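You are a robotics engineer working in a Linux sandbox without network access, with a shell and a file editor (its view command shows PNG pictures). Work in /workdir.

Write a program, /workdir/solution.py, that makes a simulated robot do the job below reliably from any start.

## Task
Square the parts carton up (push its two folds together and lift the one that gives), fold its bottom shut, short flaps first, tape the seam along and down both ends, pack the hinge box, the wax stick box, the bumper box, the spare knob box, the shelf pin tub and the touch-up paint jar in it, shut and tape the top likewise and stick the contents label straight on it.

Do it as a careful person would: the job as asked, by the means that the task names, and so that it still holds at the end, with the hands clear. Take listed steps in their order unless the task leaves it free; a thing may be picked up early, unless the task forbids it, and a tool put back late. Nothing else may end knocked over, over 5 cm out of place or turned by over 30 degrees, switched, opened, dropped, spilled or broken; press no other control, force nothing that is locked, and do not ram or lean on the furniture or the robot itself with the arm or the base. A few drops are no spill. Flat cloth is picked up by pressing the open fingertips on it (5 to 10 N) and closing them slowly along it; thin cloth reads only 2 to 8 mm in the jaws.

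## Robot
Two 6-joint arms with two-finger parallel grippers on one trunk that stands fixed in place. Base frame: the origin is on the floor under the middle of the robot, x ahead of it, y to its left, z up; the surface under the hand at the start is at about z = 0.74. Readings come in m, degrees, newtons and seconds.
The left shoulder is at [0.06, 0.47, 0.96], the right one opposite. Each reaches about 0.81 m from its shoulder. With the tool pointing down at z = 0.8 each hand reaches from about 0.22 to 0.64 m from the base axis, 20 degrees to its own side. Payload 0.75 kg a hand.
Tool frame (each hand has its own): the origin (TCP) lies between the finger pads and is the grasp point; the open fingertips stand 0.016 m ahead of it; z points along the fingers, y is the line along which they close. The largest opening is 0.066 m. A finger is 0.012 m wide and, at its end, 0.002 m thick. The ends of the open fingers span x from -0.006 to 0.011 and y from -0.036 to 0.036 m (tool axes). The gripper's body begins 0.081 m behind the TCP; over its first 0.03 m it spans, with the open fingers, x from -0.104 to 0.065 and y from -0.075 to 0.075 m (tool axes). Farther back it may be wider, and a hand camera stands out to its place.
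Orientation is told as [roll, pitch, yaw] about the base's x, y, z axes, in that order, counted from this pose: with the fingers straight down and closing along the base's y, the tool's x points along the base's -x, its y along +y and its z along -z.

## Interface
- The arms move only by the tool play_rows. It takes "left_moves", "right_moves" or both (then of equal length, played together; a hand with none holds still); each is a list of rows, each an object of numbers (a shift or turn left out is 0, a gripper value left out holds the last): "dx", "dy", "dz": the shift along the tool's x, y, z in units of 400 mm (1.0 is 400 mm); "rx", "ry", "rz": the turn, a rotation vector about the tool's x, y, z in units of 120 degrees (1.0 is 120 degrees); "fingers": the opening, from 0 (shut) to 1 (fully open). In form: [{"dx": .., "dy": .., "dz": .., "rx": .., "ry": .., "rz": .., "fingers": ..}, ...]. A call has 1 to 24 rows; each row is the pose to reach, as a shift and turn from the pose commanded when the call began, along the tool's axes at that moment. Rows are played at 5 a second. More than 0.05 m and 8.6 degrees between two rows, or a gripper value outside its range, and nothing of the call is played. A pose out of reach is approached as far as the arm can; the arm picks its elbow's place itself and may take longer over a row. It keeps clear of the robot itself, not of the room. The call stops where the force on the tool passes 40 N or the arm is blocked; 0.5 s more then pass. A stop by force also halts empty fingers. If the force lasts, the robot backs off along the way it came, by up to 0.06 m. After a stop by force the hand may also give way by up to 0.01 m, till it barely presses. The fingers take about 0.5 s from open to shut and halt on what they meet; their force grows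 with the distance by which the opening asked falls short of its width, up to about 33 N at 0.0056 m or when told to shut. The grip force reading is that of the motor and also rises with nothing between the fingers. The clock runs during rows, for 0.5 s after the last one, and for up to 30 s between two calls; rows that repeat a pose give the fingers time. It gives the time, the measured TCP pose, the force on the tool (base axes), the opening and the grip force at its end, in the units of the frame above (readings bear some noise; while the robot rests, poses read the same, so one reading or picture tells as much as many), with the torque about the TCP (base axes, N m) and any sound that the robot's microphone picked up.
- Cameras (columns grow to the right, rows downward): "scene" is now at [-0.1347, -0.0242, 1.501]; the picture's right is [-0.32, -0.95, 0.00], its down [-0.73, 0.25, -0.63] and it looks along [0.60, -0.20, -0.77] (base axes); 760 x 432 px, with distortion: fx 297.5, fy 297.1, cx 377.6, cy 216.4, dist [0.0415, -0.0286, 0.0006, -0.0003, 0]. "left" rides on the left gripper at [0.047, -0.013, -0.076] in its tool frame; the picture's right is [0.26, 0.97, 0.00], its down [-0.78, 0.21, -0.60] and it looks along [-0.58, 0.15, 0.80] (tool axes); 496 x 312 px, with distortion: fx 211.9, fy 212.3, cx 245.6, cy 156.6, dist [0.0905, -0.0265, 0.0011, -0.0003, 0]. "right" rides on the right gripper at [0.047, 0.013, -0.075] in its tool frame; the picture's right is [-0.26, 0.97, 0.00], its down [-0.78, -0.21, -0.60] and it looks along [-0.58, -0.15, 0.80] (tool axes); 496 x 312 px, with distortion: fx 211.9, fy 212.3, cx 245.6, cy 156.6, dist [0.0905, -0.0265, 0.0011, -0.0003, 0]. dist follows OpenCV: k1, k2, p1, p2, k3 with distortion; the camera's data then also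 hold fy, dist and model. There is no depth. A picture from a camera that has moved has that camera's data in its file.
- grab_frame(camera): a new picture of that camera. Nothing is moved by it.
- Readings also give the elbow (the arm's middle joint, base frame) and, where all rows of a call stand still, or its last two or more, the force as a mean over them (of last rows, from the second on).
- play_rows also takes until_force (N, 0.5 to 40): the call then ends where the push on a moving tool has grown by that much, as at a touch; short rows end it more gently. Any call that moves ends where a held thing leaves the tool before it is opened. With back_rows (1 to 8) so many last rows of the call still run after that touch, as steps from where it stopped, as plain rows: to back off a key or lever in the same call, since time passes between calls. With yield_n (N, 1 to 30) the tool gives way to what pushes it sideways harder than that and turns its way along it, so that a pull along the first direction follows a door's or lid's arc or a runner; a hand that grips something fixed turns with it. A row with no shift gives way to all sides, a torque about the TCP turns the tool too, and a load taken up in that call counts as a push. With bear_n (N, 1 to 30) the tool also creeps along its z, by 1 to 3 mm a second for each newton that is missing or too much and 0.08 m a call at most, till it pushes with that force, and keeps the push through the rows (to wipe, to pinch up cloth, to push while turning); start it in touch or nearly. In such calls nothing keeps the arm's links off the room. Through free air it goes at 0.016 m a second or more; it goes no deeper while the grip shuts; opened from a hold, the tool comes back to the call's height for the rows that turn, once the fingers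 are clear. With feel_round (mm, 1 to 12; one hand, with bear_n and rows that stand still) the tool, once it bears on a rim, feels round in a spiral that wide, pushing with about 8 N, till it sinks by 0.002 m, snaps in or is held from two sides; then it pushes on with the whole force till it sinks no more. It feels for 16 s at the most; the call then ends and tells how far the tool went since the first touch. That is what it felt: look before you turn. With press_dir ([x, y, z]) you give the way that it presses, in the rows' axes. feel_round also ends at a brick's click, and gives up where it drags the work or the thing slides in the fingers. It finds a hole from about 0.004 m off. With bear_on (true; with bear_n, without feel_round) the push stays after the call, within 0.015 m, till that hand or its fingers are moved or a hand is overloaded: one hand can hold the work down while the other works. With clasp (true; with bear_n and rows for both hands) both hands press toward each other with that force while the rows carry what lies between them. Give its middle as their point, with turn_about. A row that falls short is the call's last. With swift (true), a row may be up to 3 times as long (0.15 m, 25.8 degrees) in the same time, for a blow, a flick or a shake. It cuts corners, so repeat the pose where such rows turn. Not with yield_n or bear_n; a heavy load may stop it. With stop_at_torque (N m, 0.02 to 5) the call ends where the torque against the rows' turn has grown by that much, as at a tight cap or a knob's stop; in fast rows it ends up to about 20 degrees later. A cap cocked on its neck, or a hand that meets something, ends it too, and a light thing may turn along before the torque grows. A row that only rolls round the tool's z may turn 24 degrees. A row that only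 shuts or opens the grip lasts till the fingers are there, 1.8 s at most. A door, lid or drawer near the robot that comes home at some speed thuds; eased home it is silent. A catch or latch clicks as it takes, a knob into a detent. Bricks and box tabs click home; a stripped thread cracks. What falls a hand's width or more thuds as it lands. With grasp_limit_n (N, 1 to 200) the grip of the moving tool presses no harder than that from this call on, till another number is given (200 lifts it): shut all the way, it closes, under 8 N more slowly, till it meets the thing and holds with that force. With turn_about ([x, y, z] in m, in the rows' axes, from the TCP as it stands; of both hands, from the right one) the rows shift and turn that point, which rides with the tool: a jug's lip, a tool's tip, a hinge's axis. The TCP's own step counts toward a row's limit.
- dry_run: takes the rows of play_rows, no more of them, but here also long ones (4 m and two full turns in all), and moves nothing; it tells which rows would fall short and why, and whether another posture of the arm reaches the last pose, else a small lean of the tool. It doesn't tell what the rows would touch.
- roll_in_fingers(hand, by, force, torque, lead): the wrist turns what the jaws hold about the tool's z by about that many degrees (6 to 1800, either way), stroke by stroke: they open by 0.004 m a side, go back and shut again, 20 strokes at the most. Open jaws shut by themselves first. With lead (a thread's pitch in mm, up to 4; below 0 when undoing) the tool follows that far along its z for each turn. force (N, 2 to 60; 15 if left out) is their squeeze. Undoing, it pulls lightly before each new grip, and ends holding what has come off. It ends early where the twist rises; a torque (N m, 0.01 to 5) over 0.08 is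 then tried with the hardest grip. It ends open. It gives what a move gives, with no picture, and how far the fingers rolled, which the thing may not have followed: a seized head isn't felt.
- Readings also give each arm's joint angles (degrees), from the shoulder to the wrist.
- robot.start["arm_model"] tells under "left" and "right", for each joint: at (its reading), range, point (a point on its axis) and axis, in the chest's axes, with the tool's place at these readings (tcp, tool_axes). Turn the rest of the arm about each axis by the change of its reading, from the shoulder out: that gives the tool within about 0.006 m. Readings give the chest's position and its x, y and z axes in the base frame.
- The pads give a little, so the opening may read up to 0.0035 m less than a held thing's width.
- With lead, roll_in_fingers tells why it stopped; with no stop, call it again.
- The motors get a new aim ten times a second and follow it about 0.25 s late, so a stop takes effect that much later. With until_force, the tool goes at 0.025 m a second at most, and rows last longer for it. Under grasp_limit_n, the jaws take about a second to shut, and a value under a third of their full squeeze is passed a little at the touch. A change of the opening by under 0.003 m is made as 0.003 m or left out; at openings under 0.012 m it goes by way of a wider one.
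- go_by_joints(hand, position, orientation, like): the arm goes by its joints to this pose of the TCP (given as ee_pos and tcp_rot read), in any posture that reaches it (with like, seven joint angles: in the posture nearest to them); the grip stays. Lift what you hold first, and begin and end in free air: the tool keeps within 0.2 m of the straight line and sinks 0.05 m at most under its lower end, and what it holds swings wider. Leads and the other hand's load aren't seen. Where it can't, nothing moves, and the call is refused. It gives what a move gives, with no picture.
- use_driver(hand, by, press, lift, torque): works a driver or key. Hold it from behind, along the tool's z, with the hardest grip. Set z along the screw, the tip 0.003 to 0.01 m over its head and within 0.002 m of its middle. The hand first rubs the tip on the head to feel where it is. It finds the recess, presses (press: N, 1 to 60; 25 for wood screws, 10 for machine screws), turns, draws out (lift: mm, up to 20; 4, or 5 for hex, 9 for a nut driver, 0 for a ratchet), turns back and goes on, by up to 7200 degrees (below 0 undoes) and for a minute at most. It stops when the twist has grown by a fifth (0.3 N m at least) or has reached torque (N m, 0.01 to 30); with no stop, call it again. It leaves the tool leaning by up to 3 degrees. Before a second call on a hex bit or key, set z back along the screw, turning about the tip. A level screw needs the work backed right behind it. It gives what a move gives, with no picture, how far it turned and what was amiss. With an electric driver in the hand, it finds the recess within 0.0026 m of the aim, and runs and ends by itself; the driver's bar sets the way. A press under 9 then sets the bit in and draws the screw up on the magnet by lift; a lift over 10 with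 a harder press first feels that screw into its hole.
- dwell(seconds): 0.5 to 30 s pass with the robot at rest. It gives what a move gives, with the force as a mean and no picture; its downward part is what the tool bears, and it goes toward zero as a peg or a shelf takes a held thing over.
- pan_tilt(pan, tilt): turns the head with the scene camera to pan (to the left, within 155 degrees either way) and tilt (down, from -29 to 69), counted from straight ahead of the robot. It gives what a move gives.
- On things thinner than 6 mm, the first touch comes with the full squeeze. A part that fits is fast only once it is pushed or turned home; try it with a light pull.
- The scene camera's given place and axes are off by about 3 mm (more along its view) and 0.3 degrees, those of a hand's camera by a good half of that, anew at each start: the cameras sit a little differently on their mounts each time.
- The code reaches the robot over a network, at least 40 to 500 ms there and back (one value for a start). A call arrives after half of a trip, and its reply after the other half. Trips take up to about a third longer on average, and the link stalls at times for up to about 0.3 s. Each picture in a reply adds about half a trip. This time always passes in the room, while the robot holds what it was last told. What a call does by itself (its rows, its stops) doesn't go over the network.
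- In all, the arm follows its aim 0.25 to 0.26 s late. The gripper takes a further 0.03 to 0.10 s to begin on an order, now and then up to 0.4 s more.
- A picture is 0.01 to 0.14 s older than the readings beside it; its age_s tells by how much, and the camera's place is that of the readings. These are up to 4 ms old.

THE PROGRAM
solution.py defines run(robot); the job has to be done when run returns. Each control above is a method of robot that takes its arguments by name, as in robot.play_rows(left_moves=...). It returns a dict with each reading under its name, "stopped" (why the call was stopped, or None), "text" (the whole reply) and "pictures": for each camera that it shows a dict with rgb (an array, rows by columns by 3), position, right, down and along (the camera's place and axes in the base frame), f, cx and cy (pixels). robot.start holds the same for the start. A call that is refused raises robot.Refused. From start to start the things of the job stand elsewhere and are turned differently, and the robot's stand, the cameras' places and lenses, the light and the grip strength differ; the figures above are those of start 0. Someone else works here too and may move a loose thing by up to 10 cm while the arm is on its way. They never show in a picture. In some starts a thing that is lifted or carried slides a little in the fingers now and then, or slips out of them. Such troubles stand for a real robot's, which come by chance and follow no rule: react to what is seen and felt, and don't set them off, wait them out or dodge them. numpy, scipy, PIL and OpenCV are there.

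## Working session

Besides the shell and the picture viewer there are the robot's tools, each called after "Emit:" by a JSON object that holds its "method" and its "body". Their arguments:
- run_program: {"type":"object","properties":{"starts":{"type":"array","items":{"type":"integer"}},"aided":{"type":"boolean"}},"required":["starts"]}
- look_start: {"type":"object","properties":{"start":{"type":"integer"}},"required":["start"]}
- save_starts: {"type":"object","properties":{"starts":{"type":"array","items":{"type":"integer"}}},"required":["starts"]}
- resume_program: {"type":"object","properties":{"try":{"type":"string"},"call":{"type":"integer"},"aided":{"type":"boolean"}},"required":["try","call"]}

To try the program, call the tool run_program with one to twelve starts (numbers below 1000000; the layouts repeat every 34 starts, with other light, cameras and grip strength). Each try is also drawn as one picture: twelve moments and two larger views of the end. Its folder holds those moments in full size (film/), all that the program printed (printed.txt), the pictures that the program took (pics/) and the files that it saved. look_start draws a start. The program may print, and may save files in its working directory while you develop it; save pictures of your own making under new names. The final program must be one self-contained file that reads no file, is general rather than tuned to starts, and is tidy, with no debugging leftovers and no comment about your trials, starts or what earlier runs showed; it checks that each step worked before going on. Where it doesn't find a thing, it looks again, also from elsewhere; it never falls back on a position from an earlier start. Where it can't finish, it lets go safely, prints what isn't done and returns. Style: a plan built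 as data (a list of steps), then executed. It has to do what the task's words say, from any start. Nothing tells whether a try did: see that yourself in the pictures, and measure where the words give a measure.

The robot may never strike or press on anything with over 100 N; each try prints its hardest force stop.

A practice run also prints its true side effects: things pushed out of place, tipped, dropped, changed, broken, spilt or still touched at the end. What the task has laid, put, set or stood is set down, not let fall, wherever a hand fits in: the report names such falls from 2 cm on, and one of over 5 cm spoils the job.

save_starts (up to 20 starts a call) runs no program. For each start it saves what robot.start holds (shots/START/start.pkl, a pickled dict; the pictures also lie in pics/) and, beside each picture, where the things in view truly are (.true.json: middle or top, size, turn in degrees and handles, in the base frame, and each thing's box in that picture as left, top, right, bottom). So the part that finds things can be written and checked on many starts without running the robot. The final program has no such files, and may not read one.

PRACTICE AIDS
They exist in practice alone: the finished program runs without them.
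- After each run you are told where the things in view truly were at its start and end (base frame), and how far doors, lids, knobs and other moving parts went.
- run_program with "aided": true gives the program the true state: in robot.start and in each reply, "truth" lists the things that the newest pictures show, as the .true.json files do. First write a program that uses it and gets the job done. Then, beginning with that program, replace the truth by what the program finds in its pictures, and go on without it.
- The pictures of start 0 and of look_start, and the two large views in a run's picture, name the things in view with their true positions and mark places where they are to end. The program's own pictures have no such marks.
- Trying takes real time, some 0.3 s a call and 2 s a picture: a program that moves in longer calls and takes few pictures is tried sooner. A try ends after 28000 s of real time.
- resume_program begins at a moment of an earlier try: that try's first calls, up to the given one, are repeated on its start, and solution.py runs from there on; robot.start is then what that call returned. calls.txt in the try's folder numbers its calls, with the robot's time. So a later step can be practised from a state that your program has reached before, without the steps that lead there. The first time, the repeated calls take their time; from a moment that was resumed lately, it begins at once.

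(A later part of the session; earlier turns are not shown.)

```bash
cd /workdir && cat src/world.py src/dev.py src/dev2.py
```

```text
# ---------------------------------------------------------------- what the arms must keep clear of

def block(centre, size, R=np.eye(3)):
    return np.asarray(centre, float), R, np.asarray(size, float) / 2


def stacked(blocks):
    return tuple(np.array(part) for part in zip(*blocks))


def distances(points, stack):
    """Distance from each point to the nearest of the stacked blocks."""
    centre, R, half = stack
    beyond = np.abs((points[None] - centre[:, None]) @ R) - half[:, None]
    return (np.sqrt((np.maximum(beyond, 0) ** 2).sum(2)) + np.minimum(beyond.max(2), 0)).min(0)


def gap_to(balls, stack):
    return float((distances(balls[0], stack) - balls[1]).min())


FINGER_BALLS = 16


@lru_cache(256)
def gripper_balls(hand, opening):
    """The gripper as balls (x, y, z, radius) in the tool frame, the fingers' first."""
    finger = [(0.002, 0.0, 0.011, 0.004), (0.002, 0.0, 0.0, 0.006), (0.001, 0.002, -0.015, 0.008), (0.0, 0.004, -0.032, 0.011),
              (-0.006, 0.008, -0.05, 0.013), (0.006, 0.008, -0.05, 0.013), (-0.012, 0.01, -0.068, 0.014), (0.012, 0.01, -0.068, 0.014)]
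    balls = [(x, side * (opening / 2 + y), z, r) for x, y, z, r in finger for side in (1, -1)]
    balls += [(x, y, z, 0.008) for x in (-0.025, 0.0, 0.025) for y in np.linspace(-0.067, 0.067, 8) for z in (-0.089, -0.105)]
    balls += [(0.047, -0.013 if hand == "left" else 0.013, -0.088, 0.018), (-0.08, 0.0, -0.105, 0.027), (-0.05, 0.0, -0.13, 0.018),
              (0.0, 0.0, -0.135, 0.036), (0.0, 0.0, -0.17, 0.036)]
    return np.array(balls)


def arm_balls(hand, q, opening, held=None, mounts=MOUNT):
    """Centres and radii of balls that fill the arm and what it holds (balls in the tool frame)."""
    points, _, (p, R) = chain(hand, q, mounts)
    tool = gripper_balls(hand, round(opening, 3))
    if held is not None:
        tool = np.vstack([tool, held])
    fore = points[3] + np.linspace(0, 1, 8)[:, None] * (points[2] - points[3])
    upper = points[2] + np.linspace(0.2, 0.8, 4)[:, None] * (points[1] - points[2])
    return (np.vstack([p + tool[:, :3] @ R.T, fore, upper]),
            np.r_[tool[:, 3], 0.036, 0.036, 0.036, 0.034, 0.034, 0.04, 0.05, 0.055, [0.045] * 4])


def gap_between(a, b):
    return float((cdist(a[0], b[0]) - a[1][:, None] - b[1]).min())


CAMERA_PLACE = {"left": vec(0.047, -0.013, -0.076), "right": vec(0.047, 0.013, -0.076)}
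CAMERA_AXIS = {"left": vec(-0.4, 0.1, 0.91), "right": vec(-0.4, -0.1, 0.91)}
ROBOT_BLOCKS = [block((-0.12, 0, 0.72), (0.6, 1.2, 0.2)), block((-0.17, 0, 1.25), (0.14, 0.14, 0.9)),
                block((0.04, 0.47, 0.85), (0.2, 0.18, 0.1)), block((0.04, -0.47, 0.85), (0.2, 0.18, 0.1))]


ROBOT_STACK = stacked(ROBOT_BLOCKS)


def shortest_way(nodes, free):
    """The cheapest chain of joint vectors from nodes[0] to nodes[1] such that free(a, b) holds for each leg, or None."""
    nodes = np.array(nodes)
    weighted = nodes * [1.6, 1.8, 1.3, 0.6, 0.7, 0.4]
    cost = cdist(weighted, weighted) + 0.12 + 0.8 * (np.outer(nodes[:, 4], nodes[:, 4]) < 0)
    checked = set()
    for _ in range(600):
        length, before = dijkstra(cost, indices=1, return_predecessors=True)
        if np.isinf(length[0]):
            break
        way = [0]
        while way[-1] != 1:
            way.append(before[way[-1]])
        for a, b in zip(way, way[1:]):
            if (a, b) not in checked and not free(nodes[a], nodes[b]):
                cost[a, b] = cost[b, a] = np.inf
                break
            checked.add((a, b))
        else:
            return list(nodes[way])
    return None


def way_points(hand, start, goal, rng, count):
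    """Postures worth passing: above and behind both ends, and others raised between them."""
    found = []
    for q in (start, goal):
        p, R = fk(hand, q)
        for shift in (0.05 * Z, 0.11 * Z, 0.2 * Z, -0.05 * R[:, 2], 0.06 * Z - 0.06 * R[:, 2], 0.13 * Z - 0.1 * R[:, 2]):
            try:
                found.append(ik(hand, p + shift, R, near=q))
            except OutOfReach:
                pass
        found += [q + [0, -0.2, 0, 0, 0, 0], q + [0, -0.45, 0.2, 0, 0, 0]]
    found += [start + (goal - start) * k + [0, -up, up / 3, 0, 0, 0] for k in (0.3, 0.5, 0.7) for up in (0.2, 0.45)]
    found += [start + (goal - start) * rng.random() + rng.normal(0, 1, 6) * [0.3, 0.25, 0.3, 0.4, 0.4, 0.5] + [0, -0.25, 0, 0, 0, 0]
              for _ in range(count)]
    return [q for q in found if joint_margin(q) > 6]


def best_of(options, ratings, enough):
    """The option with the best least rating; ratings(option) yields them. The search is content with less as it goes on."""
    best = -0.5, None
    for count, option in enumerate(options):
        least = np.inf
        for rating in ratings(option):
            least = min(least, rating)
            if least <= best[0]:
                break
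        else:
            best = least, option
        if best[0] >= enough * 0.997 ** count:
            break
    if count > 6 or not isinstance(option, int): print('  best', round(best[0], 4), count)  # DEV
    return best


def places_round(x, y, yaw, reach, turns):
    """Places and yaws near these, the nearest first."""
    options = [(dx, dy, turn) for dx in np.arange(reach[0], reach[1], 0.012) for dy in np.arange(reach[2], reach[3], 0.015) for turn in turns]
    return [(vec(x + dx, y + dy, TABLE), yaw + turn) for dx, dy, turn in sorted(options, key=lambda o: np.linalg.norm(o * vec(1, 1, 0.003)))]


class Planner(Rig):
    """A rig that knows what stands around it."""

    def __init__(self, robot):
        super().__init__(robot)
        self.things = {"robot": ROBOT_BLOCKS, "bench": [block((0.8, 0, TABLE - 0.05), (1.2, 3.0, 0.1))]}
        self.rng = np.random.default_rng(0)

    def balls(self, hand, q=None, opening=None, as_read=False):
        arm = self.arm[hand]
        q, opening = arm.goal if q is None else q, arm.opening if opening is None else opening
        return arm_balls(hand, q - as_read * arm.offset, opening, self.held[hand], NOMINAL if as_read else MOUNT)

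    def look(self, camera):
        view = self.picture(camera)
        balls = [arm_balls(hand, arm.q, arm.opening) for hand, arm in self.arm.items()]
        return Sight(view, [np.concatenate(parts) for parts in zip(*balls)])

    def blocks(self, skip=()):
        return [b for name, group in self.things.items() if name not in skip for b in group]

    def gauge(self, hand, opening=None, skip=(), other=True, more=()):
        """A function of the joint angles: the least distance from the arm to the things and to the other arm.

        The robot guards its own body by the joints' readings, so that is checked for the readings as well."""
        stack = stacked(self.blocks(skip) + list(more))
        mate_true, mate_read = self.balls(OTHER[hand]), self.balls(OTHER[hand], as_read=True)

        def room(q):
            true, read = self.balls(hand, q, opening), self.balls(hand, q, opening, True)
            least = min(gap_to(true, stack), gap_to(read, ROBOT_STACK))
            least = min(least, (true[0][FINGER_BALLS:, 2] - true[1][FINGER_BALLS:]).min() - TABLE)
            return min(least, gap_between(true, mate_true) - 0.005, gap_between(read, mate_read)) if other else least

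        return room

    def rate(self, hand, way, fingers, skip=(), more=()):
        """How much room there is along a way, a degree to a joint's limit counting as 1.5 mm."""
        try:
            margin, path = postures_for(hand, way)[0]
        except OutOfReach:
            return -1.0
        room = self.gauge(hand, fingers * FULL_OPENING, skip, False, more)
        return min(0.0015 * margin, *map(room, path[::-2] + path[:1]))

    @staticmethod
    def reach(hand, way):
        """Like rate, for the joints alone."""
        try:
            return 0.0015 * postures_for(hand, way)[0][0]
        except OutOfReach:
            return -1.0

    def rate_both(self, ways, fingers, skip=()):
        """Like rate, for both hands moving in step."""
        least = min(self.rate(hand, ways[hand], fingers[hand], skip) for hand in HANDS)
        for poses in zip(*(ways[hand] for hand in HANDS)) if least > 0 else ():
            for as_read in (False, True):
                least = min(least, 0.004 + gap_between(*(self.balls(hand, ik(hand, *pose[:2]), fingers[hand] * FULL_OPENING, as_read)
                                                         for hand, pose in zip(HANDS, poses))))
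        return least

    def clearance(self, points, skip=()):
        return float(distances(points, stacked(self.blocks(("bench", "carton") + skip))).min())

    def transfer(self, hand, q, fingers=None):
        """Bring the arm to joint angles q through free air."""
        arm = self.arm[hand]
        if fingers is not None and fingers * FULL_OPENING < arm.opening - 0.003:
            self.grip(hand, fingers, 2)
        room = self.gauge(hand, arm.opening if fingers is None else fingers * FULL_OPENING)
        for count in (0, 30, 80, 80):
            ends = [(self.balls(hand, s)[0], min(room(s), 0.03) - 0.003) for s in (arm.goal, q)]

            def fits(s):
                centres = self.balls(hand, s)[0]
                return room(s) >= min([0.03] + [least + 0.15 * np.abs(centres - end).max() for end, least in ends])

            def free(a, b):
                n = int(np.abs(self.balls(hand, a)[0] - self.balls(hand, b)[0]).max() / 0.015 + np.abs(a - b).max() / 0.2) + 2
                return all(fits(a + (b - a) * k / n) for k in sorted(range(1, n), key=lambda k: -(k & -k)))

            way = shortest_way([arm.goal, q] + list(filter(fits, way_points(hand, arm.goal, q, self.rng, count))), free)
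            if way and all(self.leg(hand, b, fingers) for b in way[1:]):
                return
        raise Trouble(f"the {hand} arm finds no free way")

    def leg(self, hand, q, fingers):
        """Go straight by the joints; where the wrist is nearly straight, rows cannot tell the joints' way."""
        path = self.swing_path(hand, q)
        bent = [abs(s[4]) > 0.2 for s in [self.arm[hand].goal] + path]
        first = 0
        while first < len(path):
            last = first + 1
            if bent[first] and bent[last]:
                while last < len(path) and bent[last + 1]:
                    last += 1
                went = self.follow({hand: path[first:last]}, {hand: fingers})
            else:
                while last < len(path) and not bent[last] and (last < first + 6 or abs(path[last - 1][4]) < 0.12):
                    last += 1
                went = self.by_joints(hand, path[last - 1])
                if went is None:
                    went = self.follow({hand: path[first:last]}, {hand: fingers})
            if not went or np.abs(self.arm[hand].q - self.arm[hand].goal).max() > 0.3:
                self.arm[hand].goal = self.arm[hand].q
                return False
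            first = last
        if fingers is not None and abs(fingers * FULL_OPENING - self.arm[hand].opening) > 0.004:
            self.grip(hand, fingers, 2)
        return True

    def make_ready(self, hand, poses, fingers=None):
        """Go to the first of the poses, in the wrist posture that can follow them all."""
        now = self.arm[hand].goal
        _, path = max(postures_for(hand, poses), key=lambda f: min(f[0], 10) - np.abs(f[1][0] - now).sum())
        self.transfer(hand, path[0], fingers)

    def view_from(self, hand, eye, point):
        """Take a picture of a point with a hand's camera from about the place `eye`."""
        now, room, options = self.arm[hand].goal, self.gauge(hand, FULL_OPENING), []
        along = unit(point - eye)
        for spin in range(0, 360, 20):
            R = rot(along, spin) @ frame(along, np.cross(Z + 0.01 * X, along)) @ frame(CAMERA_AXIS[hand], Y).T
            try:
                first = ik(hand, eye - R @ CAMERA_PLACE[hand], R)
            except OutOfReach:
                continue
            options += [(np.abs(q - now).sum(), q) for q in (first, other_wrist(first))
                        if joint_margin(q) > 8 and room(q) > 0.025]
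        if not options:
            raise OutOfReach(f"the {hand} camera cannot look from {np.round(eye, 2)}")
        self.transfer(hand, min(options, key=lambda option: option[0])[1], 1)
        self.call("dwell", seconds=0.5)
        return self.look(hand)
import builtins, pickle, os, json, glob, time, warnings
warnings.simplefilter('ignore')
np.set_printoptions(precision=4, suppress=True, linewidth=170)
_log = open('log.txt', 'w')
def print(*a, **k): builtins.print(*a, **k, file=_log, flush=True)
TRUTH = {}
_call = Rig.call
def _dev_call(self, name, **kw):
    self.n = getattr(self, 'n', 0) + 1
    try: r = _call(self, name, **kw)
    except self.robot.Refused as e:
        print('   >> REFUSED', self.n, name, str(e)[:200], np.round(kw.get('like', [])), np.degrees(self.arm[kw.get('hand', 'left')].angles).round()); raise
    self.fresh = {t['name'].replace('parts carton ', ''): t for t in r.get('truth', []) or []}
    TRUTH.update(self.fresh)
    if 'left_ee_pos' in r:
        odd = [l for l in r["text"].split("\n") if not l.startswith(("time_s", "left_", "right_", "chest", "head", "left joints", "right joints", "truth", "stops so far"))]
        if odd: print("   >>", self.n, [o[:150] for o in odd])
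    return r
Rig.call = _dev_call
def carton(g, tag=''):
    T = g.fresh; s = f'#{g.n} {tag} '
    if 'parts carton' in T: t = T['parts carton']; s += f"C{t['centre']} y{t['yaw']:.0f} t{t['tilt']} "
    for n, t in sorted(T.items(), key=lambda a: a[0].split()[1:]):
        if 'now' in t and (abs(t['now']) > 2.5 or 'wall' in n) and not (n == 'back wall' and 'left wall' in T): s += ''.join(w[0] for w in n.split()[:2]) + f"={t['now']:.0f} "
    print(s)
def show(g, h, tag=''):
    a = g.arm[h]
    print(f"#{g.n} {tag} {h[0]} p{a.pose[0].round(3)} e{((a.pose[0] - a.target[0]) * 1000).round(0)} dq{np.degrees(a.q - a.goal).round(1)} F{a.force.round(0)} o{a.opening}")
def start_id(robot):
    return int(os.getcwd().split('start')[-1].split('_')[0]) if 'start' in os.getcwd() else int(os.environ.get('START', 0))
def flat_frame():
    """A = middle of left fold on the table, u = along walls to the right fold, a = toward the top flaps"""
    f = TRUTH['front bottom flap']; u = -unit(f['axis']); a = unit(np.cross(Z, u))
    m = np.array(f['pivot']) + 0.051 * a; m[2] = TABLE
    return m - 0.12 * u, u, a
def watch(g, n=8, dt=0.5):
    for k in range(n): g.call('dwell', seconds=dt); carton(g, f"t={g.reply['time_s']:.1f}")
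def keepview(g, cam, name):
    v = g.look(cam); pickle.dump(v.__dict__, open(f'view_{name}.pkl', 'wb')); return v
def box_truth(g, say=True):
    """centre, u (left->right wall), a (bottom->top), m (front->back wall) from whatever is in view"""
    T = g.fresh; th = np.radians(next((T[n]['now'] if n != 'back wall' else 180 - T[n]['now'] for n in ('left wall', 'right wall', 'back wall') if n in T), 90))
    e = 0.1725 * vec(np.cos(th), 0, np.sin(th)); P, Q = [], []
    mid = {'front': -e / 2, 'back': e / 2, 'left': vec(-0.1225, 0, 0), 'right': vec(0.1225, 0, 0)}
    for n, t in T.items():
        w = n.split()
        if n == 'parts carton': P.append(mid['front']); Q.append(t['centre'])
        elif w[-1] == 'wall': P.append(mid[w[0]]); Q.append(t['centre'])
        elif w[-1] == 'flap': P.append(mid[w[0]] + vec(0, (0.051 if w[0] in ('front', 'back') else 0.047) * (1 if w[1] == 'top' else -1), 0)); Q.append(t['pivot'])
    if len(P) < 3 and say: return
    P, Q = np.array(P), np.array(Q); r, res = Rotation.align_vectors(Q - Q.mean(0), P - P.mean(0)); R = r.as_matrix()
    c = Q.mean(0) - R @ P.mean(0)
    if say: print(f'   box c{c.round(3)} u{R[:,0].round(2)} a{R[:,1].round(2)} th{np.degrees(th):.0f} n{len(P)} res{res*1000:.1f}')
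    return c, R[:, 0], R[:, 1], R[:, 2], np.degrees(th)
_follow = Rig.follow
def _dev_follow(self, paths, *a, **k):
    n = len(next(iter(paths.values()))); gap = 1
    for i in range(n):
        B = [self.balls(h, paths[h][i] if h in paths else None) for h in HANDS]; gap = min(gap, gap_between(*B))
        B = [self.balls(h, paths[h][i] if h in paths else None, as_read=True) for h in HANDS]
        gap = min(gap, gap_between(*B) + .008, *[gap_to(b, stacked(ROBOT_BLOCKS[:1])) + .004 for b in B])
    m = min(joint_margin(q) for p in paths.values() for q in p)
    if gap < 0.012 or m < 4:
        s = f'   !! call {self.n + 1} gap {gap * 1000:.0f} margin {m:.0f}'; print(s)
        if self.reply['time_s'] < 0: builtins.print(s)
    return _follow(self, paths, *a, **k)
Rig.follow = _dev_follow
def true_grip(g, grip):
    """tool pose in the gun frame, from truth"""
    t = g.fresh.get('red tape gun')
    if not t: return grip
    p, T = g.pose(R); G = T @ grip[1].T; d = G.T @ (np.array(t['centre']) - t['handles'][0])
    G = G @ rot(Y, -np.degrees(np.arctan2(d[2], d[0])))
    o = (np.array(t['handles'][0]) + t['centre'] - G @ vec(.0934, .017, 0)) / 2
    new = G.T @ (p - o), G.T @ T; new[0][1] = 0
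    print('   true  ', new[0].round(4), turn_of(new[1] @ GUN_GRIP[1].T).round(1)); return new
def gun_true(g, K, grip):
    """roller (along, across, up) in the carton frame and lean, from truth"""
    t = g.fresh.get('red tape gun')
    if not t: return 'no truth'
    p, T = g.pose(R); G = T @ grip[1].T; d = unit(np.array(t['centre']) - t['handles'][0]); d0 = G @ unit(vec(.0934, .017, 0))
    G = Rotation.align_vectors([d], [d0])[0].as_matrix() @ G
    r = np.array(t['centre']) + G @ (ROLLER - [.0934, .017, 0]) - K.at(0, 0)
    return f"r({r @ K.along * 1000:.0f},{r @ K.across * 1000:.0f},{r[2] * 1000:.0f}) lean {np.degrees(np.arctan2(G[:, 0] @ K.along, -G[2, 0])):.0f} e{((p - g.target(R)[0]) @ np.column_stack([K.along, K.across, Z]) * 1000).round(0)} F{(g.arm[R].force @ np.column_stack([K.along, K.across, Z])).round(0)} o{g.arm[R].opening}"
def top_picture(g, K, name='top.png'):
    v = g.look('scene'); xs = np.arange(-.16, .16, .0005); cs = np.arange(-.1, .1, .0005)
    P = K.at(0, 0) + xs[None, :, None] * K.along + cs[::-1, None, None] * K.across + .002 * Z
    im = v.sample(v.rgb, v.project(P)).copy(); cv2.imwrite(name, im[..., ::-1])
_picture = Rig.picture
def _dev_picture(self, camera):
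    v = _picture(self, camera)
    if self.reply['time_s'] >= 0:
        os.makedirs('views', exist_ok=True)
        B = [arm_balls(h, a.q, a.opening) for h, a in self.arm.items()]
        pickle.dump(dict(view=v.__dict__, balls=[np.concatenate(p) for p in zip(*B)], truth=dict(self.fresh), pose={h: a.pose for h, a in self.arm.items()}, camera=camera), open(f'views/{self.n:04d}{camera[0]}.pkl', 'wb'))
    return v
Rig.picture = _dev_picture
def check(g, name, thing, *scores):
    T = g.fresh; e = ''
    if isinstance(thing, Item) and name in T: t = T[name]; e = f"{((thing.foot - t['centre'])[:2] * 1000).round()} {0 if thing.round else wrap(thing.yaw - t['yaw'], 180):.0f}" + (f" TILT {t['tilt']}" if t['tilt'] > 5 else '')
    elif name == 'label' and 'contents label' in T: t = T['contents label']; e = f"{((thing.middle - t['centre'])[:2] * 1000).round()} {thing.yaw - t['yaw'] - 90:.0f}"
    elif name == 'tape gun' and 'red tape gun' in T: t = T['red tape gun']; e = f"{((thing.handle - t['handles'][0])[:2] * 1000).round()} {thing.yaw - t['yaw']:.0f}"
    elif isinstance(thing, Flat):
        e = f'at {thing.middle[:2].round(3)} {thing.yaw:.1f} angle {thing.angle:.0f}'
        if 'left wall' in T: e += f" err {((thing.at(-.12) - T['left wall']['centre'])[:2] * 1000).round()}"
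    elif name == 'carton':
        e = f'at {thing.centre[:2].round(3)} {thing.yaw:.1f} sh {thing.shear:.0f} fl {np.round(thing.flaps)}'
        try:
            c, u, a, m, th = box_truth(g, False); sh = (90 - th) * np.sign(np.cross(thing.up, u) @ m)
            e += f" err {((thing.centre - c) * 1000).round()} {thing.yaw - azimuth(u):.1f} sh {thing.shear - sh:.1f} true" + ''.join(f" {T[n]['now']:.0f}" for n in sorted(T, key=lambda n: (n.split()[0] in ('front', 'back'), n)) if n.endswith(('top' if thing.stance == UPRIGHT else 'bottom') + ' flap'))
        except Exception: pass
    print(f'#{g.n} see {name} {e}', np.round(scores, 2))
SKIP = ('robot', 'arm', 'reply', 'rng', 'fresh', 'placed_for')
def keep(g, tag=''):
    if g.reply['time_s'] < 0: return
    st = dict(job={k: v for k, v in g.__dict__.items() if k not in SKIP}, arms={h: {k: v for k, v in a.__dict__.items() if k in ('sent', 'goal', 'trim', 'load', 'push', 'point', 'offset')} for h, a in g.arm.items()},
              reply={k: v for k, v in g.reply.items() if k != 'pictures'}, truth=dict(TRUTH), placed_for=getattr(g.placed_for, '__name__', None))
    dump(st, f"/workdir/cache/k{start_id(None)}_{g.reply['time_s']:.1f}.pkl"); print('KEEP', tag, 'time', g.reply['time_s'], 'n', g.n)
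    open('/workdir/cache/index.txt', 'a').write(f"{os.path.basename(os.getcwd())} start {start_id(None)} time {g.reply['time_s']:.1f} n {g.n} {tag}\n")
class _P(pickle.Pickler):
    def reducer_override(s, o):
        if type(o).__name__ in ('Item', 'Feeder', 'Gun', 'Flat', 'Carton', 'Clutter', 'Tube') and not isinstance(o, type): return dict, ({'__class': type(o).__name__, **o.__dict__},)
        return NotImplemented
def dump(o, f): _P(open(f, 'wb')).dump(o)
def revive(o):
    if isinstance(o, dict):
        d = {k: revive(v) for k, v in o.items()}
        if '__class' in d: c = globals()[d.pop('__class')]; x = c.__new__(c); x.__dict__.update({**({'spin': 0} if c is Gun else {}), **d}); return x
        return d
    return type(o)(revive(v) for v in o) if type(o) in (list, tuple) else o
def job(robot):
    g = Job(robot); g.n = 0; g.fresh = {t['name'].replace('parts carton ', ''): t for t in robot.start.get('truth', [])}; TRUTH.update(g.fresh)
    t = getattr(robot, '__dict__', {}).get('kept_time', robot.start['time_s'])
    if t > 0:
        fs = sorted((round(abs(float(f.split('_')[-1][:-4]) - t) * 2), -os.path.getmtime(f), f) for f in glob.glob(f"/workdir/cache/k{start_id(None)}_*.pkl"))
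        assert fs and fs[0][0] <= 1, ('no kept state', t)
        st = revive(pickle.load(open(fs[0][2], 'rb'))); g.__dict__.update(st['job']); TRUTH.update({**st['truth'], **g.fresh}); MOUNT.update(g.fit['mount'])
        for h, a in g.arm.items(): a.__dict__.update(st['arms'][h])
        g.placed_for = getattr(g, st.get('placed_for') or 'x', None)
    if t > 0 and 'lost' not in st['job']: g.lost = set(ITEMS) - set(g.items)
    if hasattr(g, 'clutter') and not hasattr(g.clutter, 'bare_to'): g.clutter.bare_to = g.mark[1] + .517
    if robot.start['time_s'] < 0:
        globals().update(find_flat=lambda *a: (g.flat, 1), fit_flat=lambda f, v: (f, 1), fit_carton=lambda c, *a, **k: (c, 1), find_gun=lambda *a: (g.gun, 1), guess_fallen_gun=lambda *a: [g.gun], fit_gun=lambda f, *v: (f, 1),
                         find_label=lambda *a: (g.feeder if len(a) < 4 else Feeder(a[1], a[4], a[3]), 1), fit_hanging_label=lambda *a: (0, 1), share_inside=lambda *a: 1, fit_label=lambda f, v: (f, 1), find_item=lambda n, *a, **k: (g.items[n], 1), tape_contrast=lambda *a: 1, show=lambda *a: 0, box_truth=lambda *a: 0, fit_grip=lambda p, e, grip, *a: (grip, 1), carton=lambda *a: 0)
        _grip = Rig.grip; Sealer.lag = lambda *a: 0; _roll = Sealer.roll; Sealer.roll = lambda s, w: (_roll(s, w), setattr(s, 'heard', 'rip')); globals().update(filling=lambda *a: 1)
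        def fake(self, hand, opening, rows=4, **o):
            _grip(self, hand, opening, rows); w = opening * .066 if opening else (min([(np.linalg.norm(i.foot - self.pose(hand)[0]), i.size[1]) for i in self.items.values()] + [(.07, .022 if hand == R else .001)])[1]); self.robot.r[hand + '_opening'] = self.arm[hand].opening = w; return w
        Rig.grip = fake
    return g
def hush(g):
    g.call('pan_tilt', pan=150, tilt=-29); g.call('grab_frame', camera='scene'); g.head = None
def step(g, f, *a, tries=3):
    for k in range(tries):
        try: print(f'== {f.__name__} {a} t={g.reply["time_s"]:.0f}'); return f(*a)
        except Trouble as e:
            print('TROUBLE', repr(e))
            if k == tries - 1: raise
            g.rest(); g.note_items(g.scene(10), [n for n in g.items if n not in g.packed])
def label_true(g, K):
    t = g.fresh.get('contents label')
    if not t: print(g.n, 'label unseen'); return
    c = np.array(t['centre']) - K.at(0, 0)
    print(f"#{g.n} label u{c@K.along*1000:.0f} a{c@K.across*1000:.0f} z{c[2]*1000:.0f} yaw{wrap(t['yaw']+90-K.yaw):.0f} tilt{t['tilt']}", ((np.array(t['foot_top_z']) - K.at(0, 0)[2]) * 1000).round())
def in_carton(g, name):
    t = g.fresh.get(name); K = g.carton
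    if not t: print('   unseen', name); return
    c = np.array(t['centre']) - K.at(0, 0); b = BERTHS[name]
    print(f"   IN {name} du{(c@K.along-b.last)*1000:.0f} da{(c@K.across-b.across)*1000:.0f} yaw{wrap(t['yaw']-K.yaw,180):.0f} tilt{t['tilt']}", ((np.array(t['foot_top_z']) - TABLE) * 1000).round())
def true_item_grip(g, item, grip):
    t = g.fresh.get(item.name)
    if not t: return
    p, T = g.pose(L); G = T @ grip[1].T
    print('   true   ', ((G.T @ (p - t['centre']) + item.size[2] / 2 * Z - grip[0]) * 1000).round(), 'tilt', t['tilt'], 'planned', np.degrees(np.arccos(G[2, 2])).round())
def devrun(robot, last=99, first=None):
    g = job(robot); t0 = time.time()
    try:
        for number, s in list(enumerate(PLAN))[getattr(g, 'done', 0) if first is None else first:last]:
            print(f'== {number} {s.what} t={g.reply["time_s"]:.0f} real {time.time() - t0:.0f}')
            if not g.carry_out(s):
                print('FAILED', number); builtins.print('FAILED', s.what)
                if s.vital: break
            g.done = number + 1; keep(g, f'{number} {s.what}')
        g.attempt(Job.rest)
        if g.carton is not None: g.scene(); top_picture(g, g.carton)
    finally: hush(g)
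    return g
Flat.angle = 2.0
Gun.roll = 0
```

```bash
cd /workdir && cat src/core.py
```

```text
from collections import namedtuple
from functools import lru_cache
from itertools import chain as one_by_one, product

import cv2
import numpy as np
from scipy import ndimage
from scipy.optimize import least_squares, minimize
from scipy.sparse.csgraph import dijkstra
from scipy.spatial.distance import cdist
from scipy.spatial.transform import Rotation

# ---------------------------------------------------------------- geometry

X, Y, Z = np.eye(3)
TABLE = 0.74
DOWN = np.diag([-1.0, 1.0, -1.0])
HANDS = ("left", "right")
OTHER = {"left": "right", "right": "left"}
FULL_OPENING = 0.066


class Trouble(Exception):
    """A step could not be done."""


class OutOfReach(Trouble):
    """The arm cannot take that pose."""


class Slipped(Trouble):
    """What the hand held has left it."""


class Missing(Trouble):
    """A thing is not where it was."""


def vec(*a):
    return np.array(a, float)


def unit(v):
    return np.asarray(v, float) / np.linalg.norm(v)


def rot(axis, degrees):
    return Rotation.from_rotvec(unit(axis) * np.radians(degrees)).as_matrix()


def turn_of(R):
    """Rotation vector of R, in degrees."""
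    return Rotation.from_matrix(R).as_rotvec(degrees=True)


def turned(vector):
    return Rotation.from_rotvec(vector, degrees=True).as_matrix()


def heading(degrees):
    return vec(np.cos(np.radians(degrees)), np.sin(np.radians(degrees)), 0)


def azimuth(v):
    return float(np.degrees(np.arctan2(v[1], v[0])))


def wrap(degrees, period=360.0):
    return (degrees + period / 2) % period - period / 2


def frame(z, y):
    """Tool axes with the fingers along z, closing along y."""
    z = unit(z)
    y = unit(y - np.dot(y, z) * z)
    return np.column_stack([np.cross(y, z), y, z])


def aim(az, down, roll=0.0):
    """Tool axes pointing toward azimuth az and down; at roll 0 the hand camera is underneath."""
    return rot(Z, az) @ rot(Y, 90 + down) @ rot(Z, roll)


def between(a, b, k):
    return a[0] + (b[0] - a[0]) * k, a[1] @ turned(turn_of(a[1].T @ b[1]) * k)


def steps_needed(a, b, step, turn):
    far = max(np.linalg.norm(b[0] - a[0]) / step, np.linalg.norm(turn_of(a[1].T @ b[1])) / turn)
    return max(1, int(np.ceil(far - 1e-6)))


# ---------------------------------------------------------------- arm kinematics

NOMINAL = {"left": (vec(0.06, 0.47, 0.96), np.eye(3)), "right": (vec(0.06, -0.47, 0.96), np.eye(3))}
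MOUNT = dict(NOMINAL)  # where the shoulders truly are; set by the calibration
ELBOW = vec(0.0595, 0.0, 0.3)
UPPER_ARM, ELBOW_LEAN = np.linalg.norm(ELBOW), np.arctan2(ELBOW[0], ELBOW[2])
FOREARM, WRIST_TO_TCP = 0.3, 0.1997
JOINT_RANGE = np.radians([[-175, 175], [-104, 70], [2, 178], [-175, 175], [-105, 126], [-175, 175]])
JOINT_SIGN = {"left": vec(-1, 1, 1, -1, 1, -1), "right": np.ones(6)}
JOINT_FRICTION = np.radians([0.17, 1.0, 0.5, 0.15, 0.23, 0.2])
JOINT_STIFFNESS = vec(170, 230, 200, 60, 110, 25)


def about_z(a):
    c, s = np.cos(a), np.sin(a)
    return np.array([[c, -s, 0], [s, c, 0], [0, 0, 1]])


def about_y(a):
    c, s = np.cos(a), np.sin(a)
    return np.array([[c, 0, s], [0, 1, 0], [-s, 0, c]])


def chain(hand, q, mounts=MOUNT):
    """Point and axis of each joint, and the tool pose."""
    shoulder, base = mounts[hand]
    R0 = base @ about_z(q[0])
    R1 = R0 @ about_y(q[1])
    R2 = R1 @ about_y(q[2])
    R3 = R2 @ about_z(q[3])
    R = R3 @ about_y(q[4]) @ about_z(q[5])
    elbow = shoulder + R1 @ ELBOW
    wrist = elbow + FOREARM * R2[:, 2]
    points = np.array([shoulder, shoulder, elbow, wrist, wrist, wrist])
    axes = np.array([base[:, 2], R0[:, 1], R0[:, 1], R2[:, 2], R3[:, 1], R[:, 2]])
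    return points, axes, (wrist + WRIST_TO_TCP * R[:, 2], R)


def fk(hand, q, mounts=MOUNT):
    return chain(hand, q, mounts)[2]


def ik(hand, p, R, near=None):
    """Joint angles for a tool pose, in the wrist posture nearest to `near`."""
    shoulder, base = MOUNT[hand]
    w = (p - WRIST_TO_TCP * R[:, 2] - shoulder) @ base
    cosine = (w @ w - UPPER_ARM ** 2 - FOREARM ** 2) / (2 * UPPER_ARM * FOREARM)
    if abs(cosine) > 1:
        raise OutOfReach(f"the {hand} arm does not reach {np.round(p, 3)}")
    bend = np.arccos(cosine)
    q0 = np.arctan2(w[1], w[0])
    q1 = (np.arctan2(np.hypot(w[0], w[1]), w[2]) - ELBOW_LEAN
          - np.arctan2(FOREARM * np.sin(bend), UPPER_ARM + FOREARM * cosine))
    q2 = bend + ELBOW_LEAN
    W = (base @ about_z(q0) @ about_y(q1 + q2)).T @ R
    q3, q4, q5 = np.arctan2(W[1, 2], W[0, 2]), np.arccos(np.clip(W[2, 2], -1, 1)), np.arctan2(W[2, 1], -W[2, 0])
    q = vec(q0, q1, q2, q3, q4, q5)
    if near is None:
        return q
    return min((q, other_wrist(q)), key=lambda s: np.abs(s - near).sum())


def other_wrist(q):
    """The second wrist posture that gives the same tool pose."""
    return vec(*q[:3], q[3] - np.copysign(np.pi, q[3]), -q[4], q[5] - np.copysign(np.pi, q[5]))


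def densify(poses, step=0.03, turn=6.5):
    out = [poses[0]]
    for a, b in zip(poses, poses[1:]):
        n = steps_needed(a, b, step, turn)
        out += [between(a, b, (i + 1) / n) for i in range(n)]
    return out


def joints_along(hand, poses, q):
    path = []
    for p, R in poses:
        before, q = q, ik(hand, p, R, near=q)
        if np.abs(q - before).max() > 0.9 or np.any(q < JOINT_RANGE[:, 0]) or np.any(q > JOINT_RANGE[:, 1]):
            raise OutOfReach(f"the {hand} arm's joints cannot follow to {np.round(p, 3)}")
        path.append(q)
    return path


def postures_for(hand, poses):
    """The joint paths that follow all the poses, as (margin, path), best first."""
    poses, found = densify([pose[:2] for pose in poses]), []
    first = ik(hand, *poses[0])
    for q in (first, other_wrist(first)):
        try:
            path = joints_along(hand, poses, q)
            found.append((min(map(joint_margin, path)), path))
        except OutOfReach:
            pass
    if not found:
        raise OutOfReach(f"the {hand} arm cannot follow the way from {np.round(poses[0][0], 3)}")
    return sorted(found, key=lambda f: -f[0])


def joint_margin(q):
    """Degrees left to the nearest joint limit, full stretch or straight wrist."""
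    left = min((q - JOINT_RANGE[:, 0]).min(), (JOINT_RANGE[:, 1] - q).min(), q[2] - ELBOW_LEAN - 0.12, abs(q[4]) - 0.1)
    return float(np.degrees(left))


def joint_torques(hand, q, force, at):
    points, axes, _ = chain(hand, q)
    return np.cross(axes, at - points) @ force


def sag(hand, q, load):
    """How far the soft joints give under the arm's own weight and a load (newtons, place in the tool frame)."""
    points, axes, (p, R) = chain(hand, q)
    own = (joint_torques(hand, q, -5.5 * Z, points[2]) * [0, 1, 0, 0, 0, 0]
           + joint_torques(hand, q, -6.9 * Z, (points[2] + points[3]) / 2) * [0, 1, 1, 0, 0, 0]
           + joint_torques(hand, q, -8.8 * Z, points[3] + 0.08 * R[:, 2]))
    give = np.radians(own * [0, 0.2, 0.17, 0, 0, 0] + [0, -0.72, -0.58, 0, 0, 0])
    return give + joint_torques(hand, q, -load[0] * Z, p + R @ load[1]) / JOINT_STIFFNESS


# ---------------------------------------------------------------- motion

NO_LOAD = (0.0, np.zeros(3))


def halted(reply):
    return bool(reply["stopped"]) or "now the measured one" in reply["text"]


class Arm:
    """One arm's state. Poses are true ones: the readings corrected by the calibrated joint offsets."""

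    def __init__(self, hand, reply):
        self.hand = hand
        self.offset = np.zeros(6)
        self.load = NO_LOAD
        self.point = np.zeros(3)
        self.read(reply)
        self.resync()

    def read(self, reply):
        hand = self.hand
        angles = np.radians(np.delete(reply[hand + "_joint angles"], 2))
        self.angles = angles * JOINT_SIGN[hand]
        self.reading = (np.array(reply[hand + "_ee_pos"], float),
                        Rotation.from_euler("xyz", reply[hand + "_tcp_rot"], degrees=True).as_matrix() @ DOWN)
        self.opening = reply[hand + "_opening"]
        self.force = np.array(reply[hand + "_contact_force"], float)

    def resync(self):
        """Take the measured pose as the commanded one, as the robot does after a stop."""
        self.sent = self.reading
        self.goal = self.q
        self.trim = np.zeros(6)
        self.push = np.zeros(3)

    @property
    def pose(self):
        (p0, R0), (p1, R1) = fk(self.hand, self.angles, NOMINAL), fk(self.hand, self.angles + self.offset)
        return self.reading[0] + p1 - p0, R1 @ R0.T @ self.reading[1]

    @property
    def q(self):
        rough = self.angles + self.offset
        try:
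            fine = ik(self.hand, *self.pose, near=rough)
        except OutOfReach:
            return rough
        return fine if np.abs(fine - rough).max() < 0.006 else rough

    @property
    def target(self):
        return fk(self.hand, self.goal)

    def command(self, q, lead, push):
        """The pose to send so that the soft joints come to q while the tool pushes; lead overcomes their friction."""
        c = q - self.offset - sag(self.hand, q, self.load) + self.trim + lead * JOINT_FRICTION
        p, R = fk(self.hand, q)
        c += joint_torques(self.hand, q, push, p + R @ self.point) / JOINT_STIFFNESS
        c[2] = max(c[2], ELBOW_LEAN + 0.08)
        return fk(self.hand, np.clip(c, JOINT_RANGE[:, 0] + 0.01, JOINT_RANGE[:, 1] - 0.01), NOMINAL)

    def commands(self, path, start, pushes):
        lead, out = np.zeros(6), []
        for before, q, push in zip([start] + path, path, pushes):
            lead = np.clip(lead + (q - before) / np.radians(0.12), -1, 1)
            out.append(self.command(q, lead, push))
        return out + [out[-1], self.command(path[-1], np.zeros(6), pushes[-1])]


class Rig:
    """Moves both arms and takes pictures."""

    def __init__(self, robot):
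        self.robot = robot
        self.arm = {hand: Arm(hand, robot.start) for hand in HANDS}
        self.reply, self.heard = robot.start, ""
        self.held = {hand: None for hand in HANDS}
        self.camera_fix = {name: np.zeros(6) for name in ("scene",) + HANDS}

    def call(self, name, **arguments):
        reply = getattr(self.robot, name)(**arguments)
        if "left_ee_pos" in reply:
            self.reply = reply
            self.heard += "".join(line for line in reply["text"].splitlines() if line.startswith("heard"))
            for arm in self.arm.values():
                arm.read(reply)
        return reply

    def pose(self, hand):
        return self.arm[hand].pose

    def target(self, hand):
        return self.arm[hand].target

    def send(self, poses, fingers, **options):
        """Play commanded poses (hand: list); False if the robot stopped or fell short."""
        rows = {hand: [] for hand in poses}
        for k in range(len(next(iter(poses.values())))):
            last = {hand: rows[hand][-1] if k else self.arm[hand].sent for hand in poses}
            n = max(steps_needed(last[hand], poses[hand][k], 0.048, 8.3) for hand in poses)
            for hand in poses:
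                rows[hand] += [between(last[hand], poses[hand][k], (i + 1) / n) for i in range(n)]
        for first in range(0, len(next(iter(rows.values()))), 24):
            moves = {}
            for hand in rows:
                p0, R0 = self.arm[hand].sent
                moves[hand + "_moves"] = [
                    dict(zip(("dx", "dy", "dz", "rx", "ry", "rz"),
                             np.r_[R0.T @ (p - p0) / 0.4, turn_of(R0.T @ R) / 120].tolist()),
                         **({} if fingers.get(hand) is None else {"fingers": float(fingers[hand])}))
                    for p, R in rows[hand][first:first + 24]]
            reply = self.call("play_rows", **moves, **options)
            for hand in rows:
                if halted(reply):
                    self.arm[hand].resync()
                else:
                    self.arm[hand].sent = rows[hand][first:first + 24][-1]
            if halted(reply):
                self.check_grips()
                return False
            short = [hand for hand in rows if hand + " hand out of reach" in reply["text"]]
            for hand in short:
                self.arm[hand].resync()
                self.by_joints(hand, self.arm[hand].goal)
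            if short:
                return False
        return True

    def follow(self, paths, fingers=None, start=None, pushes=None, **options):
        """Follow joint paths (hand: list of joint vectors) of equal length."""
        poses = {}
        for hand, path in paths.items():
            arm = self.arm[hand]
            push = pushes[hand] if pushes else [np.zeros(3)] * len(path)
            poses[hand] = arm.commands(path, (start or {}).get(hand, arm.goal), push)
            arm.goal, arm.push = path[-1], push[-1]
        return self.send(poses, fingers or {}, **options)

    def trace(self, ways, step=0.03, turn=6.5, fingers=None, **options):
        """Move straight through waypoints, both hands in step. A waypoint is a pose, with or without a force to exert."""
        dense, pushes = {hand: [] for hand in ways}, {hand: [] for hand in ways}
        last = {hand: (*self.target(hand), self.arm[hand].push) for hand in ways}
        for k in range(len(next(iter(ways.values())))):
            new = {hand: (*ways[hand][k], np.zeros(3))[:3] for hand in ways}
            n = max(max(steps_needed(last[hand], new[hand], step, turn), int(np.linalg.norm(new[hand][2] - last[hand][2]) / 3))
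                    for hand in ways)
            for hand in ways:
                dense[hand] += [between(last[hand], new[hand], (i + 1) / n) for i in range(n)]
                pushes[hand] += list(np.linspace(last[hand][2], new[hand][2], n + 1)[1:])
            last = new
        paths = {hand: joints_along(hand, dense[hand], self.arm[hand].goal) for hand in ways}
        return self.follow(paths, fingers, pushes=pushes, **options)

    def go(self, hand, p=None, R=None, fingers=None, **options):
        now = self.target(hand)
        pose = (now[0] if p is None else np.asarray(p, float), now[1] if R is None else R)
        return self.trace({hand: [pose]}, fingers={hand: fingers}, **options)

    def shift(self, hand, by, **options):
        return self.go(hand, self.target(hand)[0] + by, **options)

    def swing_path(self, hand, q, least=1):
        q0 = self.arm[hand].goal
        n = max(least, int(np.degrees(np.abs(q - q0).max()) / 9) + 1)
        while True:
            path = [q0 + (q - q0) * k / n for k in range(n + 1)]
            poses = [fk(hand, s) for s in path]
            if all(steps_needed(a, b, 0.036, 7.0) == 1 for a, b in zip(poses, poses[1:])):
                return path[1:]
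            n += 1 + n // 8

    def swing(self, poses, fingers=None, **options):
        """Move by the joints to poses (hand: pose)."""
        goals = {hand: ik(hand, *pose) for hand, pose in poses.items()}
        n = max(len(self.swing_path(hand, q)) for hand, q in goals.items())
        paths = {hand: self.swing_path(hand, q, n) for hand, q in goals.items()}
        n = max(map(len, paths.values()))
        return self.follow({hand: path + path[-1:] * (n - len(path)) for hand, path in paths.items()}, fingers, **options)

    def by_joints(self, hand, q):
        """Go straight by the joints, also through a straight wrist; None if the robot refuses."""
        arm = self.arm[hand]
        p, R = arm.command(q, np.zeros(6), np.zeros(3))
        like = np.insert(np.degrees(q - arm.offset) * JOINT_SIGN[hand], 2, 0.0)
        try:
            reply = self.call("go_by_joints", hand=hand, position=p.tolist(), like=like.tolist(),
                              orientation=Rotation.from_matrix(R @ DOWN.T).as_euler("xyz", degrees=True).tolist())
        except self.robot.Refused:
            return None
        arm.sent, arm.goal = (p, R), q
        if halted(reply):
            arm.resync()
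            self.check_grips()
        return not halted(reply)

    def check_grips(self):
        for hand in HANDS:
            if self.held[hand] is not None and f"({hand} hand): the held thing left" in self.reply["text"]:
                self.let_go(hand)
                raise Slipped(f"something slipped out of the {hand} hand")

    def let_go(self, hand):
        self.held[hand], self.arm[hand].load, self.arm[hand].point = None, NO_LOAD, np.zeros(3)

    def settle(self, hand, within=0.002, tries=3):
        """In free air: work off what is left between the target and the measured pose."""
        arm = self.arm[hand]
        for attempt in range(tries):
            (p, R), (p1, R1) = arm.pose, arm.target
            if np.linalg.norm(p1 - p) < within and np.linalg.norm(turn_of(R1 @ R.T)) < 0.7:
                break
            q = arm.q
            arm.trim = np.clip(arm.trim + (0.8 if attempt else 0.6) * (arm.goal - q), -0.05, 0.05)
            if not self.follow({hand: [arm.goal]}, start={hand: q}):
                break

    def grip(self, hand, opening, rows=4):
        """Set the fingers (0 shut, 1 open) and return their opening in metres. A stop halts them, so they are then told again."""
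        for _ in range(3):
            if self.send({hand: [self.arm[hand].sent] * rows}, {hand: min(opening, 1.0)}):
                break
            self.shift(hand, 0.003 * Z)
        return self.arm[hand].opening

    def picture(self, camera):
        view = View(self.call("grab_frame", camera=camera)["pictures"][camera])
        if camera in HANDS:
            view.carry(self.arm[camera].reading, self.pose(camera))
        view.p, view.R = view.adjusted(self.camera_fix[camera])
        return view
```

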